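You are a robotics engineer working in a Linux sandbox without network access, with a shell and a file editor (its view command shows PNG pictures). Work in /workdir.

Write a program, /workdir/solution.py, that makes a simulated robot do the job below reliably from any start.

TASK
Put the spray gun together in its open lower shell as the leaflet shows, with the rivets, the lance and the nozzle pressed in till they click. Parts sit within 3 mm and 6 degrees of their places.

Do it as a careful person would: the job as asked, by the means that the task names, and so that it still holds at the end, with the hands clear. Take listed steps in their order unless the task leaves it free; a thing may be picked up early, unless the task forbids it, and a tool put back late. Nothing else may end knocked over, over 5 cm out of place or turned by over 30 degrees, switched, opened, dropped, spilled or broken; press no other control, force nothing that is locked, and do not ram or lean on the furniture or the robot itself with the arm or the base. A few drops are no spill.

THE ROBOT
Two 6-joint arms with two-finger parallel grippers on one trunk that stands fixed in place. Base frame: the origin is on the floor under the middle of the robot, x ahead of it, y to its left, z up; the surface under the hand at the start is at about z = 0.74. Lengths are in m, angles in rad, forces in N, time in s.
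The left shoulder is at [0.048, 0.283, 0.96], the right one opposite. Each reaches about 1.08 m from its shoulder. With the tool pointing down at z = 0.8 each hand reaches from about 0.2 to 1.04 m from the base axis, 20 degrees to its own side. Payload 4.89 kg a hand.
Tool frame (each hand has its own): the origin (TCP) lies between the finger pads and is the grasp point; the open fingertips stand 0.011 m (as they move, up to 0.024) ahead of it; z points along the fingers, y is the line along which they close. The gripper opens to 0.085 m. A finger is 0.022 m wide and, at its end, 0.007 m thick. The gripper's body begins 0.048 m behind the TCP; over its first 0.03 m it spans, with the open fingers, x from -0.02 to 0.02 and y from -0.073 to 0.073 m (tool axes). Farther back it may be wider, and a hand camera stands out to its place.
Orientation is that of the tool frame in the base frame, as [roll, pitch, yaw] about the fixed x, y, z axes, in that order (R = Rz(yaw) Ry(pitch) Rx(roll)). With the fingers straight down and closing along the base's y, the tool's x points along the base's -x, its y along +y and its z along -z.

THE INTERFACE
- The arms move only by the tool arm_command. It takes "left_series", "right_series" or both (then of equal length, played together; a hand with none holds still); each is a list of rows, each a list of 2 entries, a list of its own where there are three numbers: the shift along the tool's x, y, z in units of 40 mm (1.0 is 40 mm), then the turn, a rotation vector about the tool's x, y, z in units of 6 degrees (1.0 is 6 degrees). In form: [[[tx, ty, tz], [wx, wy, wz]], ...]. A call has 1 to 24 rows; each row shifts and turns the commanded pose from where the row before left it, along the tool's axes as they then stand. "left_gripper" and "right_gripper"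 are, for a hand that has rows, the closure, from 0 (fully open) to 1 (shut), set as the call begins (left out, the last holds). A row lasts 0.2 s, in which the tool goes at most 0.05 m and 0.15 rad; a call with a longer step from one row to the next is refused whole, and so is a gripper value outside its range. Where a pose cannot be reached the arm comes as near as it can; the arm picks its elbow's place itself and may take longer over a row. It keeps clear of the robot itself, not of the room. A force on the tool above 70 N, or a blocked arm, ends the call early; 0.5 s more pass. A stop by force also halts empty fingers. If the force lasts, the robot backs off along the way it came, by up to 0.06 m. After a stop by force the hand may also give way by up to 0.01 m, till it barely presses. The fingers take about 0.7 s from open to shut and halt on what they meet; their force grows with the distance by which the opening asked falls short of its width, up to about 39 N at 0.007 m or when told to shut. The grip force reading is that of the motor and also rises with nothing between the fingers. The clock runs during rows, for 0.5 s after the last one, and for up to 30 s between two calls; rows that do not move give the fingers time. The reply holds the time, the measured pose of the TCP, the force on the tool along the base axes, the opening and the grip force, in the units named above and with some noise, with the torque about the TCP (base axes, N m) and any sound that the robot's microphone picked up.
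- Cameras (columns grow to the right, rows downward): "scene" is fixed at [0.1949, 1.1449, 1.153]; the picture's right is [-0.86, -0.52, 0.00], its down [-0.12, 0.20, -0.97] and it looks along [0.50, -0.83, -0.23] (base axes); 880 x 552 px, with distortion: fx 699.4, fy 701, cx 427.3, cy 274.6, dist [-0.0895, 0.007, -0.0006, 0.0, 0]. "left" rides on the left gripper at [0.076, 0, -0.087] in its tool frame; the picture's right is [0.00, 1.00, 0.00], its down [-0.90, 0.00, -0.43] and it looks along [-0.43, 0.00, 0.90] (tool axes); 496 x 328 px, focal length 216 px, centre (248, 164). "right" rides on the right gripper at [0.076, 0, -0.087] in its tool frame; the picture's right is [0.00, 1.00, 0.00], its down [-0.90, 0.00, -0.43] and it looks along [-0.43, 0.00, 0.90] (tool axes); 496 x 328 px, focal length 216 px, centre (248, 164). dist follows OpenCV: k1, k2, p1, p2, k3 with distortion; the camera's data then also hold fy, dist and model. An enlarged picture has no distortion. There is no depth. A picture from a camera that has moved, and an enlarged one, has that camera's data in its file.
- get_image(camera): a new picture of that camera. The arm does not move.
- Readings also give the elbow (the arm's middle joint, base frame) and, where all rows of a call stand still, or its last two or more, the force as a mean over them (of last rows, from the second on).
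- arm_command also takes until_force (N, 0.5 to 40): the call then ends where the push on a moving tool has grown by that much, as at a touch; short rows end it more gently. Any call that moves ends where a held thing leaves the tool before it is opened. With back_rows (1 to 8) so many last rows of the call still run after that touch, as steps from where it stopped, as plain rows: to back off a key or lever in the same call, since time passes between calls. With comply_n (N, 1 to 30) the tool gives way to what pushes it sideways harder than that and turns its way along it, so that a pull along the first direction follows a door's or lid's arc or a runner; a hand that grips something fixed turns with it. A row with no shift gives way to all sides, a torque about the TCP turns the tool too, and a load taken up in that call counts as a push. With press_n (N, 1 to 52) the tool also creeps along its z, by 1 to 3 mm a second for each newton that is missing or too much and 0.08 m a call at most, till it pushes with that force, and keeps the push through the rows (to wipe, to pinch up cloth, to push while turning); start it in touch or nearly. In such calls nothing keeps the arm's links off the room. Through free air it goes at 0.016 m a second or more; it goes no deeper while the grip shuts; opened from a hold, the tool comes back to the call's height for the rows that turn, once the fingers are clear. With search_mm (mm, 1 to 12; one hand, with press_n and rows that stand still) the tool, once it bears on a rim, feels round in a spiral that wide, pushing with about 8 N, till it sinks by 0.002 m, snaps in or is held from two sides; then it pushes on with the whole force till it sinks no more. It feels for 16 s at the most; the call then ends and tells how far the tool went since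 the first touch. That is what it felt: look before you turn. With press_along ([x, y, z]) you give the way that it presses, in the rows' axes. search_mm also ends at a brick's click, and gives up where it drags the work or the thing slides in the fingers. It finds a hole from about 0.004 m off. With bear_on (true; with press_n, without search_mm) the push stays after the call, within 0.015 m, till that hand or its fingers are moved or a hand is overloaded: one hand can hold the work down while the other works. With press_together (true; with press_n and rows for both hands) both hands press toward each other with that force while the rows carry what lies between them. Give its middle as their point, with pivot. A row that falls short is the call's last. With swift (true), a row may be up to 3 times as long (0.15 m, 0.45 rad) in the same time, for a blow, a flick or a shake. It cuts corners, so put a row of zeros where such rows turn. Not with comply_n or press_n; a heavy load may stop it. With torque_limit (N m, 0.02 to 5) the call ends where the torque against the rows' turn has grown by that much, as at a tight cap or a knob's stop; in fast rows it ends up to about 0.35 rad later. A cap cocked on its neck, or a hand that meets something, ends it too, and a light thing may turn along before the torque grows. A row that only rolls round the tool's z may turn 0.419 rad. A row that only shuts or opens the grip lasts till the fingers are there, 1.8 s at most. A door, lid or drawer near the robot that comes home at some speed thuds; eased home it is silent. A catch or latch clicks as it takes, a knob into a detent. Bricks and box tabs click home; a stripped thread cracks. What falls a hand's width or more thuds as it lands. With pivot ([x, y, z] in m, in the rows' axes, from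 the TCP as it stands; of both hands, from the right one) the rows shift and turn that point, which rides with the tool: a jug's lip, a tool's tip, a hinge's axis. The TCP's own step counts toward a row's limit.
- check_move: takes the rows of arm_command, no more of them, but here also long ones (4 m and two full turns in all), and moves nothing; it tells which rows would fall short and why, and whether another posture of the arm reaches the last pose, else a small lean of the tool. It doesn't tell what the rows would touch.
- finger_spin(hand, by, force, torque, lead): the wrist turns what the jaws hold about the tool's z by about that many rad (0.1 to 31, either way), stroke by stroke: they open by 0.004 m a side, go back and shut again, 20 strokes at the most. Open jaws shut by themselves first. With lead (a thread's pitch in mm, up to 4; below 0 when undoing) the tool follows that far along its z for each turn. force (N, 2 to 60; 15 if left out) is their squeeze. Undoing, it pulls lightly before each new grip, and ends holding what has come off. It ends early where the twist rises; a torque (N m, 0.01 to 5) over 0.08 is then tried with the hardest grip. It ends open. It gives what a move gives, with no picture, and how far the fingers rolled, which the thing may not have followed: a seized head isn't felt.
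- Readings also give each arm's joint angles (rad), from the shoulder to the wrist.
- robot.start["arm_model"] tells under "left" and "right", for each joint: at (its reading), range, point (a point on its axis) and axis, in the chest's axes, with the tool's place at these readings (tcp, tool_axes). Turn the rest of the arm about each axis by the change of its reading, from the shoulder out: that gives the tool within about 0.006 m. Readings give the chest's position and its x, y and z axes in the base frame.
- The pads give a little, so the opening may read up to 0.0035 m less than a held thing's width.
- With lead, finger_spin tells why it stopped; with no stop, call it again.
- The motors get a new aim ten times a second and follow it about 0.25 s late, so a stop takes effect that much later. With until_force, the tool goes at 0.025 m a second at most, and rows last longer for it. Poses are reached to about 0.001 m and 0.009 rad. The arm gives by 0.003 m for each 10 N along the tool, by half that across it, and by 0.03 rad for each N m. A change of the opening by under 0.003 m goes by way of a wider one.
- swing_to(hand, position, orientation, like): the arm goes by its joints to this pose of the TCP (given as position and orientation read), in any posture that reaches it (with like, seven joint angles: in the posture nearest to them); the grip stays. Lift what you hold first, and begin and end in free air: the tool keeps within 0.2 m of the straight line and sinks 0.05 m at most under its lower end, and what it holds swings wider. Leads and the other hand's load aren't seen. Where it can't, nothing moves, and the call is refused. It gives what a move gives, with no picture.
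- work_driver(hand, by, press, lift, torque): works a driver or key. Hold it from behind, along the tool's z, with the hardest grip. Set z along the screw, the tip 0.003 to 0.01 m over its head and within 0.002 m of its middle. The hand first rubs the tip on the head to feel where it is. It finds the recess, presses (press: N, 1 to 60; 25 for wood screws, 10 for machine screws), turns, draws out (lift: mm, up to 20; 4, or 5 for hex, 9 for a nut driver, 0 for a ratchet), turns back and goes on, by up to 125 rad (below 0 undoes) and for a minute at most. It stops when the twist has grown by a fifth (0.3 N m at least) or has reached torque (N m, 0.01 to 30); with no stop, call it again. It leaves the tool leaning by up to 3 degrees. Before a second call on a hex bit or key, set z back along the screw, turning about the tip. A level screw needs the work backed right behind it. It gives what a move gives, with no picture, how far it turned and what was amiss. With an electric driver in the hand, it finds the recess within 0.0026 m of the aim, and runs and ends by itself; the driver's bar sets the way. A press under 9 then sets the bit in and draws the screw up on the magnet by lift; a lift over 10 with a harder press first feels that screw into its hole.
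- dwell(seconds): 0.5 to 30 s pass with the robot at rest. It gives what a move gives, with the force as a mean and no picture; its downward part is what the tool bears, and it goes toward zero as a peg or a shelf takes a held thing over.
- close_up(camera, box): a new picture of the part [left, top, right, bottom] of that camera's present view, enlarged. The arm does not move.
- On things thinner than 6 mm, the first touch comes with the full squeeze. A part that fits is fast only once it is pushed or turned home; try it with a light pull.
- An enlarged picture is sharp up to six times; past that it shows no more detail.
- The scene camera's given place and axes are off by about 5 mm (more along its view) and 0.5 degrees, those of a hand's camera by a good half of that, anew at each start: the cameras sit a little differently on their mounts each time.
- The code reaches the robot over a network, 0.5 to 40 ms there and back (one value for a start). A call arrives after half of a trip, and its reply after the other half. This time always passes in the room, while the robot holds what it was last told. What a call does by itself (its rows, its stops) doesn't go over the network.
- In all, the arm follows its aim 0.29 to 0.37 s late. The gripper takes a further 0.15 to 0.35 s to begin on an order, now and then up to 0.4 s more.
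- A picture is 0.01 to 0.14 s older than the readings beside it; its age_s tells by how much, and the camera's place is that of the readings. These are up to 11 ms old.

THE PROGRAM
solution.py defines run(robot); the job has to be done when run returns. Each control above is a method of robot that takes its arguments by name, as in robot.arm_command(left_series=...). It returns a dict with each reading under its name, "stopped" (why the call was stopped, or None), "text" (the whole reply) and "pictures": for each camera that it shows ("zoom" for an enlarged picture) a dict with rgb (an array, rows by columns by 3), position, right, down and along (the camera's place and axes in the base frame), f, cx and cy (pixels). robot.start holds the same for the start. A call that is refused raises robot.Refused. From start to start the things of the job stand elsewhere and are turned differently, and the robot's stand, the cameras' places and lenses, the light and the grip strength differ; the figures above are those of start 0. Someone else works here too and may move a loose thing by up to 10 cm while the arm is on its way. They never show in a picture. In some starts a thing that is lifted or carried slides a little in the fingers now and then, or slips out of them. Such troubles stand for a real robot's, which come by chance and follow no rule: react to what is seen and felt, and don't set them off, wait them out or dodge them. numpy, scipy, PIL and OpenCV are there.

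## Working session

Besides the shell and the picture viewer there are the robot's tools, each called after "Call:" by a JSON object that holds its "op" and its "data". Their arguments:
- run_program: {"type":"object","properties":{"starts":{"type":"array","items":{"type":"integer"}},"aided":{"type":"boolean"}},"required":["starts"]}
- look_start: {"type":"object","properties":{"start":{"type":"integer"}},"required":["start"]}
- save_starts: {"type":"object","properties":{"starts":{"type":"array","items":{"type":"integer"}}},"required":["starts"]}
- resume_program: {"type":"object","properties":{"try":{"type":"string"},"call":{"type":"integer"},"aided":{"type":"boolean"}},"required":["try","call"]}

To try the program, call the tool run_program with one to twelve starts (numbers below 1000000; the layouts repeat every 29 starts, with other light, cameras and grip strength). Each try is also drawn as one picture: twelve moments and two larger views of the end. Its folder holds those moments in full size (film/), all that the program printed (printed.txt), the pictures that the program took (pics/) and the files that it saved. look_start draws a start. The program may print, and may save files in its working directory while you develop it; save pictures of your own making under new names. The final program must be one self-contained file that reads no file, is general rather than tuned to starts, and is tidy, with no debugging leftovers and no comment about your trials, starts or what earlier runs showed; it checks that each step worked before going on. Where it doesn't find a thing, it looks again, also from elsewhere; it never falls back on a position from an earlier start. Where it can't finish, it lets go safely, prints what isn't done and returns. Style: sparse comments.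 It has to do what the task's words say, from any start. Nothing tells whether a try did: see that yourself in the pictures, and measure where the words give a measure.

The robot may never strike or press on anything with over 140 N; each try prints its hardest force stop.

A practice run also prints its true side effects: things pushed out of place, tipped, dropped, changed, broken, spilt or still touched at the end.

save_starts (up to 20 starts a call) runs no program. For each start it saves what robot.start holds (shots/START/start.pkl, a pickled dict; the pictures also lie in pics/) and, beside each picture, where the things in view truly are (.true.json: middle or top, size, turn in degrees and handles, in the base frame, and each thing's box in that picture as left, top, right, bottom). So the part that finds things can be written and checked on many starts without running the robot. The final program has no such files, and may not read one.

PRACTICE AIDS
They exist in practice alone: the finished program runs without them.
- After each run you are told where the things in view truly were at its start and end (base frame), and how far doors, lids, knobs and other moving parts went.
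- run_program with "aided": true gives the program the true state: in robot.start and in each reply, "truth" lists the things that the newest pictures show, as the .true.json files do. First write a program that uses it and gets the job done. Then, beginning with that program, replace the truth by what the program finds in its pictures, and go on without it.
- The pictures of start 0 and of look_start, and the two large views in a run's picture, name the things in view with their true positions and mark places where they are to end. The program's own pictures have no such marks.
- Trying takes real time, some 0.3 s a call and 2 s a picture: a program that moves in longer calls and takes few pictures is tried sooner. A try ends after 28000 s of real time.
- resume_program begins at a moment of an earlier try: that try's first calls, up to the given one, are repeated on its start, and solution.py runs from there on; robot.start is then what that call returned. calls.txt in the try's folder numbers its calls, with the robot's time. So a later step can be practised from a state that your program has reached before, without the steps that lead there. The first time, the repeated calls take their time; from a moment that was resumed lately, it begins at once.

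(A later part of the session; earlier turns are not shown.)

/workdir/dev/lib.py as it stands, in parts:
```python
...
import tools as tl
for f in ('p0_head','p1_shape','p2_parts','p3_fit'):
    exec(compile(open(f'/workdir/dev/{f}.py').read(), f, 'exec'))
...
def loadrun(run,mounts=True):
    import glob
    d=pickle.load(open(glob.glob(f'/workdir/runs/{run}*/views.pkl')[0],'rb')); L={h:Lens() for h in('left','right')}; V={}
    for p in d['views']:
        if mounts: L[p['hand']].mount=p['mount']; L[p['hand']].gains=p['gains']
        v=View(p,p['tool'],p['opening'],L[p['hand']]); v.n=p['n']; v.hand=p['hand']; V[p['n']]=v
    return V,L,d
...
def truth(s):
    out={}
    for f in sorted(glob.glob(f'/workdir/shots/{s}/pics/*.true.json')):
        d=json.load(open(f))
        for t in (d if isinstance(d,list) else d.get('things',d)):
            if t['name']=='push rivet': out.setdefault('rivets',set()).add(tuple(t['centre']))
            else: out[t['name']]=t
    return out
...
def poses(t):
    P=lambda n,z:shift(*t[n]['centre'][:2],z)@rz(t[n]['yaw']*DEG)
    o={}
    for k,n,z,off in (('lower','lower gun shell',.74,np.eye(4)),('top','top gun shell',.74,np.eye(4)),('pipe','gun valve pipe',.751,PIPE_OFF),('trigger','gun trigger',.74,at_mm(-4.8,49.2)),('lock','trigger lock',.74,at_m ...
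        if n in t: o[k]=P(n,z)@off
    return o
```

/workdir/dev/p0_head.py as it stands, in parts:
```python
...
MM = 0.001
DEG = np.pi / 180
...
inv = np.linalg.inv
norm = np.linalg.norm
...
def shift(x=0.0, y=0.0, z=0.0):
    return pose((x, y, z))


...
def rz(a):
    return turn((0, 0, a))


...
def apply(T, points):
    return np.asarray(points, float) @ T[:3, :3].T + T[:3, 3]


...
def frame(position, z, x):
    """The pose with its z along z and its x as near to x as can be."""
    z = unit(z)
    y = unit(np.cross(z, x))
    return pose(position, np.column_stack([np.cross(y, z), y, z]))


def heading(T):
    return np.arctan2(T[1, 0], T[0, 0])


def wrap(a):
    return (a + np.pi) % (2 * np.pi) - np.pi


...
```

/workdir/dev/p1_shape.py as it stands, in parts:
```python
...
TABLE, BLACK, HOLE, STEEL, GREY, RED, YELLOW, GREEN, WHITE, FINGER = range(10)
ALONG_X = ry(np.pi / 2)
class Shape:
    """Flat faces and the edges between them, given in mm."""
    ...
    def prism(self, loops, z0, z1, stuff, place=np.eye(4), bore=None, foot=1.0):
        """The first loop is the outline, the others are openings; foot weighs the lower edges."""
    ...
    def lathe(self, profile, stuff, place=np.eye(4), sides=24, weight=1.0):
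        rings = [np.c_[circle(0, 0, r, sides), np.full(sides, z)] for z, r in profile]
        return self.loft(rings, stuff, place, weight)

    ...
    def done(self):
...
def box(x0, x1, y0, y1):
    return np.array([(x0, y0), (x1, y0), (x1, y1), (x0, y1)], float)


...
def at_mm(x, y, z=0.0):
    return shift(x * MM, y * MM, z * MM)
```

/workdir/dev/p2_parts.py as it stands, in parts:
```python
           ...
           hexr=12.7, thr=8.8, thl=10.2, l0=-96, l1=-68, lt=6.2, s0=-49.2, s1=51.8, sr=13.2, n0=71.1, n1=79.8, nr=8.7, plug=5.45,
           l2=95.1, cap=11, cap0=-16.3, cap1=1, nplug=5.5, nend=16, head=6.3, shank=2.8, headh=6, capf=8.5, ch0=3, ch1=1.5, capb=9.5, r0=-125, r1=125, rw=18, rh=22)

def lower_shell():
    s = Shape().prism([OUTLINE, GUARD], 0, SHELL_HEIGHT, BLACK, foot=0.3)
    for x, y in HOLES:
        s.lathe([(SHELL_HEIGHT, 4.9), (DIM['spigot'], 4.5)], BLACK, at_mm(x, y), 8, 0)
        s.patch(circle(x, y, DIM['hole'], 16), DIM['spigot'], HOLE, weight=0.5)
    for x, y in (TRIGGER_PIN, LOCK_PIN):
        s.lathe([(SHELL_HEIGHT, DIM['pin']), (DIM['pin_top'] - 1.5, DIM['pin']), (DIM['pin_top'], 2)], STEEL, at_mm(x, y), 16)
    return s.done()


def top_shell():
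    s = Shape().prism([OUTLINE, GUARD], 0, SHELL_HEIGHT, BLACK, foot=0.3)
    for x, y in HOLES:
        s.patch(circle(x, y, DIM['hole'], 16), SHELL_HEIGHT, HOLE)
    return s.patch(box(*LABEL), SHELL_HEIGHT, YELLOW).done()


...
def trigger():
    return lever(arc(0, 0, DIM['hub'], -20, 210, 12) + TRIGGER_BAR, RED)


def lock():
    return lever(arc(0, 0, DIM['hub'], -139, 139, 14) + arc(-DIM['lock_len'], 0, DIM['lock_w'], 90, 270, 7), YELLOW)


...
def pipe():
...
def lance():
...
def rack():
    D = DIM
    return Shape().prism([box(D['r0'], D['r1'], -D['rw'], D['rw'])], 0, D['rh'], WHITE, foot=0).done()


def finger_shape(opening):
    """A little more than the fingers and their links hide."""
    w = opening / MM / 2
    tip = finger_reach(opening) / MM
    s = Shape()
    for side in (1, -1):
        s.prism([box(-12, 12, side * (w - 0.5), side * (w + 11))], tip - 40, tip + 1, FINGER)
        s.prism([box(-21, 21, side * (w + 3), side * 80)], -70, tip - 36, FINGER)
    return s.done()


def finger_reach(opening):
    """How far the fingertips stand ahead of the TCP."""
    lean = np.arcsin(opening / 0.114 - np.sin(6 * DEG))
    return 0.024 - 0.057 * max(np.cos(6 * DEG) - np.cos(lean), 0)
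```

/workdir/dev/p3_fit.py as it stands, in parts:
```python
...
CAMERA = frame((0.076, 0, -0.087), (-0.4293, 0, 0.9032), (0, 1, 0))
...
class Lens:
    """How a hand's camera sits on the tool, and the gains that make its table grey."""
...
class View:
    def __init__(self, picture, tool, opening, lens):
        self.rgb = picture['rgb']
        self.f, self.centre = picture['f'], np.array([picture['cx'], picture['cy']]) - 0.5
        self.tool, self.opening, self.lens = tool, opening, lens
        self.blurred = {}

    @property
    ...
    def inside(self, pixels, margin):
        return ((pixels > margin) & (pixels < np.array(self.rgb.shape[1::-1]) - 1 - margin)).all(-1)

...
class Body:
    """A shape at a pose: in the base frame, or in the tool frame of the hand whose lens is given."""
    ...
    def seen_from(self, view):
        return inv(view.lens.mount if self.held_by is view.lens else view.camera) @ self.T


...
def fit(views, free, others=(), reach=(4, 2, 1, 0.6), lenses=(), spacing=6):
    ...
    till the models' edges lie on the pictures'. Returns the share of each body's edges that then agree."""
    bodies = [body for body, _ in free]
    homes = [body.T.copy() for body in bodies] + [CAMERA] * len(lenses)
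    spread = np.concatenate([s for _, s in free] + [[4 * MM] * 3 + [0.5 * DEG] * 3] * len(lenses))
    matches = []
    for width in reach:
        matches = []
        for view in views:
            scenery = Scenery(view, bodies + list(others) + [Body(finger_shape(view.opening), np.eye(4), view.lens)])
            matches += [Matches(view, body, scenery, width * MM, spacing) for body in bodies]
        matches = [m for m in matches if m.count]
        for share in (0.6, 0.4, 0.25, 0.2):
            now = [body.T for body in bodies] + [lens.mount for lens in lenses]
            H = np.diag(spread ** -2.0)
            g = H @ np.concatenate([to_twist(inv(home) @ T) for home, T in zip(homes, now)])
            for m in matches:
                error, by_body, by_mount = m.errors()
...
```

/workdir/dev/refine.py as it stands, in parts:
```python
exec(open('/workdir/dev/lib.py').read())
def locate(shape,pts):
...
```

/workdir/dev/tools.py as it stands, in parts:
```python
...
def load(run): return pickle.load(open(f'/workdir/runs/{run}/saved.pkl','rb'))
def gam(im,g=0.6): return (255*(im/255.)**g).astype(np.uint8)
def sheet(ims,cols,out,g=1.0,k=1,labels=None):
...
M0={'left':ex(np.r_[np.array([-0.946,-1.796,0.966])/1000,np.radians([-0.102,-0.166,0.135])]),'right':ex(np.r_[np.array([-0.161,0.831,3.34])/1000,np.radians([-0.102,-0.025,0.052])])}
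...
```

```bash
cd /workdir; python3 - <<'E'
s=open('dev/p2_parts.py').read()
s=s.replace("cap=11, cap0=-16.3, cap1=1, nplug=5.5, nend=16, head=6.3, shank=2.8, headh=6, capf=8.5, ch0=3, ch1=1.5, capb=9.5, r0=-125, r1=125, rw=18, rh=22)",
"cap=10.95, cap0=-16.1, cap1=0.2, nplug=5.5, nend=16.1, head=6.3, shank=2.8, headh=5.9, capf=8.9, ch0=3, ch1=1.1, capb=9.9, r0=-125, r1=125, rw=18, rh=22)")
s=s.replace("""    return Shape().prism([box(D['r0'], D['r1'], -D['rw'], D['rw'])], 0, D['rh'], WHITE, foot=0).done()""",
"""    s = Shape().prism([box(D['r0'], D['r1'], -D['rw'], D['rw'])], 0, D['rh'], WHITE, foot=0)
    return s.lathe([(-16, 9), (-13, 11), (0, 11)], GREEN, at_mm(103, 0, 33) @ ALONG_X).done()""")
s=s.replace("""    return s.done()


def finger_reach""","""    return s.prism([box(-30, 30, -40, 40)], -70, -52, FINGER).done()


def finger_reach""")
open('dev/p2_parts.py','w').write(s)
E
cat > dev/p4_find.py <<'E'

# ---------------------------------------------------------------- finding parts by colour

CELL = 2 * MM
BENCH = (0.45, 1.12, -0.62, 0.68)


def ramp(value, none, full):
    return np.clip((value - none) / (full - none), 0, 1)


def covered(view, bodies):
    mask = np.zeros(view.rgb.shape[:2], np.uint8)
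    for body in bodies:
        T = body.seen_from(view)
        for face in body.shape.faces:
            cv2.fillPoly(mask, [np.int32(view.pixels(apply(T, loop)).round()) for loop in face], 1)
    return cv2.dilate(mask, np.ones((5, 5), np.uint8)) > 0


def stuff_maps(view, others):
    """How much each pixel looks like each of the telling stuffs."""
    hidden = covered(view, [view.fingers, *others])
    r, g, b = cv2.GaussianBlur(view.rgb * view.lens.gains, (0, 0), 0.6).transpose(2, 0, 1)
    bright = (r + g + b) / 3
    level = np.percentile(bright[~hidden | hidden.all()], 65)
    scale = bright + 0.15 * level
    maps = {RED: ramp((r - g - np.maximum(g - b, 0)) / scale, 0.08, 0.25),
            YELLOW: ramp((np.minimum(r, g) - b) / scale, 0.12, 0.3),
            GREEN: ramp((g - np.maximum(r, b)) / scale, 0.1, 0.25)}
    plain = 1 - np.maximum.reduce(list(maps.values()))
    maps[BLACK] = ramp(bright / level, 0.68, 0.48) * plain
    maps[WHITE] = ramp(bright / level, 1.0, 1.2) * plain
    return {stuff: np.float32(image * ~hidden) for stuff, image in maps.items()}


def templates(shape, stuffs):
    """For each stuff, weights that favour it where the shape shows it from above and refuse it all round."""
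    half = int(norm(shape.corners[:, :2] - shape.middle[:2], axis=1).max() / CELL) + 8
    plan = np.zeros((2 * half + 1,) * 2, np.uint8)
    for i in sorted(np.flatnonzero(shape.normals[:, 2] > 0.01), key=lambda i: shape.faces[i][0][:, 2].mean()):
        loops = [np.int32(16 * (half + (loop[:, :2] - shape.middle[:2]) / CELL)) for loop in shape.faces[i]]
        cv2.fillPoly(plan, loops, int(shape.stuff[i]), shift=4)
    shown = {stuff: np.uint8(plan == stuff) for stuff in stuffs if (plan == stuff).any()}
    total = sum(np.sqrt(mask.sum()) for mask in shown.values())
    weights = {}
    for stuff, mask in shown.items():
        ring = (cv2.distanceTransform(1 - mask, cv2.DIST_L2, 3) < 7) & (mask == 0)
        weights[stuff] = np.float32((mask / mask.sum() - ring / ring.sum()) * np.sqrt(mask.sum()) / total)
    return weights


def sightings(view, shape, height, others=(), count=3):
    """The likeliest level poses, with their scores, of a shape whose origin lies at this height."""
    plane = height + 0.75 * shape.corners[:, 2].max()
    x, y = np.meshgrid(np.arange(*BENCH[:2], CELL), np.arange(*BENCH[2:], CELL))
    seen = apply(inv(view.camera), np.dstack([x, y, np.full(x.shape, plane)]))
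    pixels = np.float32(view.pixels(seen))
    rows, columns = np.nonzero(view.inside(pixels, 0) & (seen[..., 2] > 0))
    if not len(rows):
        return []
    crop = np.s_[rows.min():rows.max() + 1, columns.min():columns.max() + 1]
    x, y, pixels = x[crop], y[crop], pixels[crop]
    maps = stuff_maps(view, others)
    weights = templates(shape, maps)
    blur = max(0.3, 0.4 * CELL * view.f / np.median(seen[rows, columns, 2]))
    plans = {s: cv2.remap(cv2.GaussianBlur(maps[s], (0, 0), blur), pixels, None, cv2.INTER_LINEAR) for s in weights}
    size = len(next(iter(weights.values())))
    angles = np.linspace(-180, 180, int(np.clip(size, 36, 90)), endpoint=False)
    scores = np.zeros((len(angles), *x.shape), np.float32)
    for score, angle in zip(scores, angles):
        spin = cv2.getRotationMatrix2D((size // 2, size // 2), -angle, 1)
        for s in weights:
            score += cv2.filter2D(plans[s], -1, cv2.warpAffine(weights[s], spin, (size, size)),
                                  borderType=cv2.BORDER_CONSTANT)
    found = []
    for _ in range(count):
        k, i, j = np.unravel_index(scores.argmax(), scores.shape)
        T = shift(x[i, j], y[i, j], height) @ rz(angles[k] * DEG) @ shift(*-shape.middle[:2])
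        found.append((float(scores[k, i, j]), T))
        scores[abs(wrap((angles - angles[k]) * DEG)) < 0.6, max(i - 10, 0):i + 11, max(j - 10, 0):j + 11] = -1
    return found


def balance(view):
    """Sets the lens's gains so that the greater part of this view, the table, is grey."""
    colour = np.median(view.rgb[~covered(view, [view.fingers])], axis=0)
    view.lens.gains = np.float32(colour.mean() / colour)
E
python3 - <<'E'
s=open('/workdir/dev/p3_fit.py').read()
s=s.replace("""        self.tool, self.opening, self.lens = tool, opening, lens
""","""        self.tool, self.opening, self.lens = tool, opening, lens
        self.fingers = Body(finger_shape(opening), np.eye(4), lens)
""")
s=s.replace("bodies + list(others) + [Body(finger_shape(view.opening), np.eye(4), view.lens)]","[*bodies, *others, view.fingers]")
open('/workdir/dev/p3_fit.py','w').write(s)
s=open('/workdir/dev/lib.py').read()
s=s.replace("'p3_fit'):","'p3_fit','p4_find'):")
open('/workdir/dev/lib.py','w').write(s)
E
cat > /tmp/a.py <<'E'
exec(open('/workdir/dev/lib.py').read())
import time
S=dict(lower=lower_shell(),top=top_shell(),pipe=pipe(),trigger=trigger(),lock=lock(),lance=lance(),rack=rack())
ims=[];ims2=[]
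for s in [1, 2, 3, 7, 9, 10, 14, 16, 18, 22, 23, 27]:
    V,L,d=loadrun(f'011_start{s}/../011_start{s}/..//011_start{s}/'[:-1] if 0 else f'011_start{s}/',False) if 0 else (None,)*3
    d=pickle.load(open(f'runs/011_start{s}/views.pkl','rb')); L={h:Lens() for h in('left','right')}
    V=[View(p,p['tool'],p['opening'],L[p['hand']]) for p in d['views']]
    balance(V[2]); balance(V[3])
    P=poses(truth(s)); P['rack']=shift(.93,-.235,.74)@rz(-90*DEG)
    out=[]; t=time.time()
    for k,v,oth in (('top',V[3],[]),('rack',V[3],['top']),('lower',V[4],['top']),('pipe',V[2],[]),('lance',V[4],['lower','top']),('trigger',V[2],[]),('lock',V[2],['pipe','lance','top'])):
        c=sightings(v,S[k],P[k][2,3],[Body(S[o],P[o]) for o in oth])
        e=[(norm(apply(T,S[k].middle)-apply(P[k],S[k].middle))*1000,wrap(heading(T)-heading(P[k]))/DEG) for _,T in c]
        out.append('%s %.2f/%.2f %d,%d'%(k,c[0][0],c[1][0],*e[0]))
    print(s,' | '.join(out),'%.1fs'%(time.time()-t))
    if s in (1,3,9,14,16,27):
        for v in V[2:4]:
            m=stuff_maps(v,[]); im=np.dstack([m[RED]+m[YELLOW]+.5*m[WHITE],m[YELLOW]+m[GREEN]+.5*m[WHITE],m[BLACK]+.5*m[WHITE]])
            ims+=[v.rgb,np.uint8(255*im.clip(0,1))]
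tl.sheet(ims,4,'s1.png',k=.8)
E
python3 /tmp/a.py
```

```text
1 top 0.81/0.55 2,1 | rack 0.64/0.49 4,1 | lower 0.81/0.47 3,2 | pipe 0.69/0.50 2,1 | lance 0.79/0.58 2,1 | trigger 0.84/0.83 1,-2 | lock 0.83/0.81 0,1 4.8s
2 top 0.83/0.58 4,0 | rack 0.65/0.49 10,1 | lower 0.80/0.47 4,0 | pipe 0.68/0.50 7,-2 | lance 0.80/0.57 3,0 | trigger 0.79/0.77 5,-1 | lock 0.84/0.83 5,-4 4.6s
3 top 0.83/0.49 2,-1 | rack 0.68/0.51 8,1 | lower 0.81/0.49 5,0 | pipe 0.64/0.52 1,0 | lance 0.76/0.56 0,0 | trigger 0.78/0.78 3,179 | lock 0.85/0.82 2,0 4.8s
7 top 0.81/0.57 2,-2 | rack 0.62/0.46 8,1 | lower 0.82/0.49 4,0 | pipe 0.75/0.53 4,0 | lance 0.79/0.57 1,-1 | trigger 0.84/0.82 3,-1 | lock 0.83/0.81 2,4 4.8s
9 top 0.82/0.56 3,0 | rack 0.64/0.49 10,1 | lower 0.81/0.48 3,0 | pipe 0.66/0.54 2,0 | lance 0.82/0.57 3,1 | trigger 0.87/0.83 0,0 | lock 0.77/0.75 0,-5 4.8s
10 top 0.77/0.54 2,0 | rack 0.64/0.49 8,1 | lower 0.81/0.48 3,-2 | pipe 0.70/0.47 4,0 | lance 0.75/0.58 4,0 | trigger 0.81/0.81 6,-2 | lock 0.79/0.78 8,-2 4.7s
14 top 0.81/0.45 4,-2 | rack 0.65/0.51 9,1 | lower 0.81/0.47 3,-2 | pipe 0.54/0.47 0,0 | lance 0.75/0.55 1,0 | trigger 0.82/0.80 1,0 | lock 0.84/0.80 2,0 4.7s
16 top 0.83/0.55 7,0 | rack 0.66/0.50 10,1 | lower 0.78/0.48 7,2 | pipe 0.54/0.45 2,-2 | lance 0.75/0.55 1,0 | trigger 0.83/0.82 1,2 | lock 0.79/0.79 4,173 4.9s
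18 top 0.83/0.58 4,0 | rack 0.65/0.49 10,1 | lower 0.83/0.48 2,0 | pipe 0.60/0.50 4,-2 | lance 0.79/0.58 0,0 | trigger 0.75/0.73 5,-1 | lock 0.83/0.81 2,3 5.2s
22 top 0.85/0.58 2,-2 | rack 0.65/0.50 4,1 | lower 0.78/0.47 6,1 | pipe 0.56/0.50 2,1 | lance 0.70/0.54 1,2 | trigger 0.86/0.83 0,1 | lock 0.81/0.79 1,-2 5.3s
23 top 0.83/0.55 2,-1 | rack 0.65/0.50 6,1 | lower 0.80/0.47 6,0 | pipe 0.56/0.40 3,0 | lance 0.75/0.57 1,0 | trigger 0.86/0.83 0,-1 | lock 0.86/0.82 1,0 5.2s
27 top 0.83/0.56 3,1 | rack 0.63/0.48 4,1 | lower 0.83/0.48 5,0 | pipe 0.79/0.55 4,0 | lance 0.82/0.57 3,0 | trigger 0.86/0.81 2,-1 | lock 0.86/0.82 2,0 5.5s
```

View /workdir/pics/s1.png

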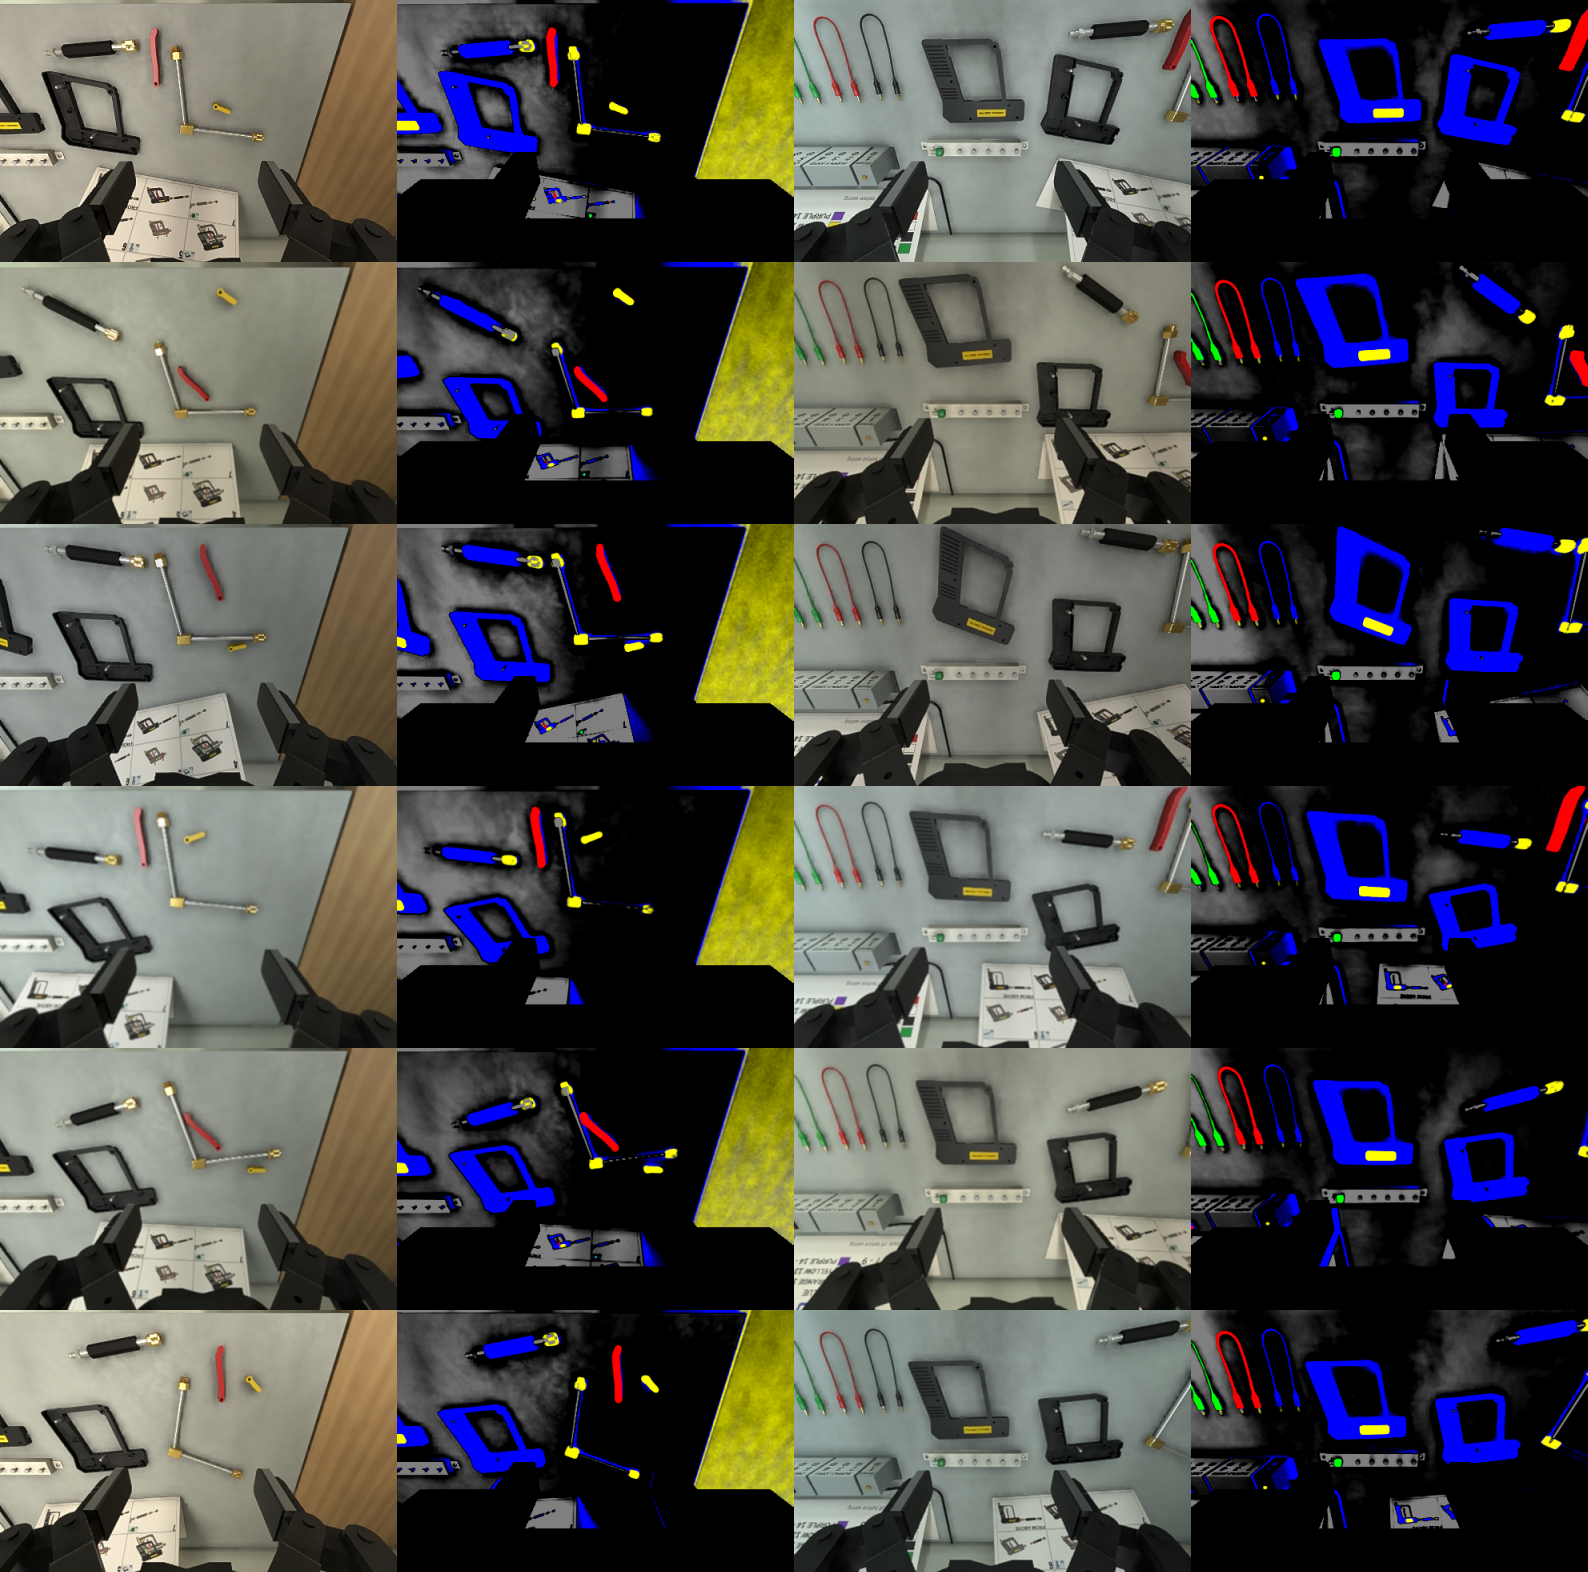

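```bash
cd /workdir; python3 - <<'E'
s=open('dev/p2_parts.py').read()
a=s.index('def finger_shape'); 
s=s[:a]+'''def finger_shape(opening):
    """A little more than the fingers and their links hide, in the tool frame."""
    w, tip = opening / MM / 2, finger_reach(opening) / MM
    knuckle = np.interp(w, [0, 20, 43], [58, 68, 76])
    s = Shape().prism([box(-22, 22, -40, 40)], -70, -53, FINGER)
    for side in (1, -1):
        pad = [(w - 0.3, tip + 0.7), (w + 8, tip + 0.7), (w + 8, tip - 39), (w - 0.3, tip - 39)]
        links = [(w + 7, tip - 6), (w + 13, tip - 14), (w + 16, tip - 34), (w + 33, tip - 47), (knuckle, -62),
                 (knuckle, -75), (8, -75), (w + 1, tip - 42)]
        for outline, half in ((pad, 11.7), (links, 15)):
            s.prism([np.array(outline) * (side, 1)], -half, half, FINGER, frame((0, 0, 0), (1, 0, 0), (0, 1, 0)))
    return s.done()


def finger_reach(opening):
    """How far the fingertips stand ahead of the TCP."""
    lean = np.arcsin(opening / 0.114 - np.sin(6 * DEG))
    return 0.024 - 0.057 * max(np.cos(6 * DEG) - np.cos(lean), 0)
'''
open('dev/p2_parts.py','w').write(s)
E
cat > /tmp/a.py <<'E'
exec(open('/workdir/dev/lib.py').read())
V,L,d=loadrun('010',False)
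for h in L: L[h].mount=CAMERA@tl.M0[h]
ims=[]
for n in (56,47,77,72,18):
    v=V[n]; m=np.zeros(v.rgb.shape[:2],np.uint8)
    T=v.fingers.seen_from(v)
    for f in v.fingers.shape.faces: cv2.fillPoly(m,[np.int32(v.pixels(apply(T,l)).round()) for l in f],1)
    im=tl.gam(v.rgb,.5); e=cv2.morphologyEx(m,cv2.MORPH_GRADIENT,np.ones((2,2),np.uint8))>0; im[e]=(0,255,0); ims.append(im[160:])
tl.sheet(ims,2,'s1.png',k=1.5)
E
python3 /tmp/a.py
```

```text
(no output)
```

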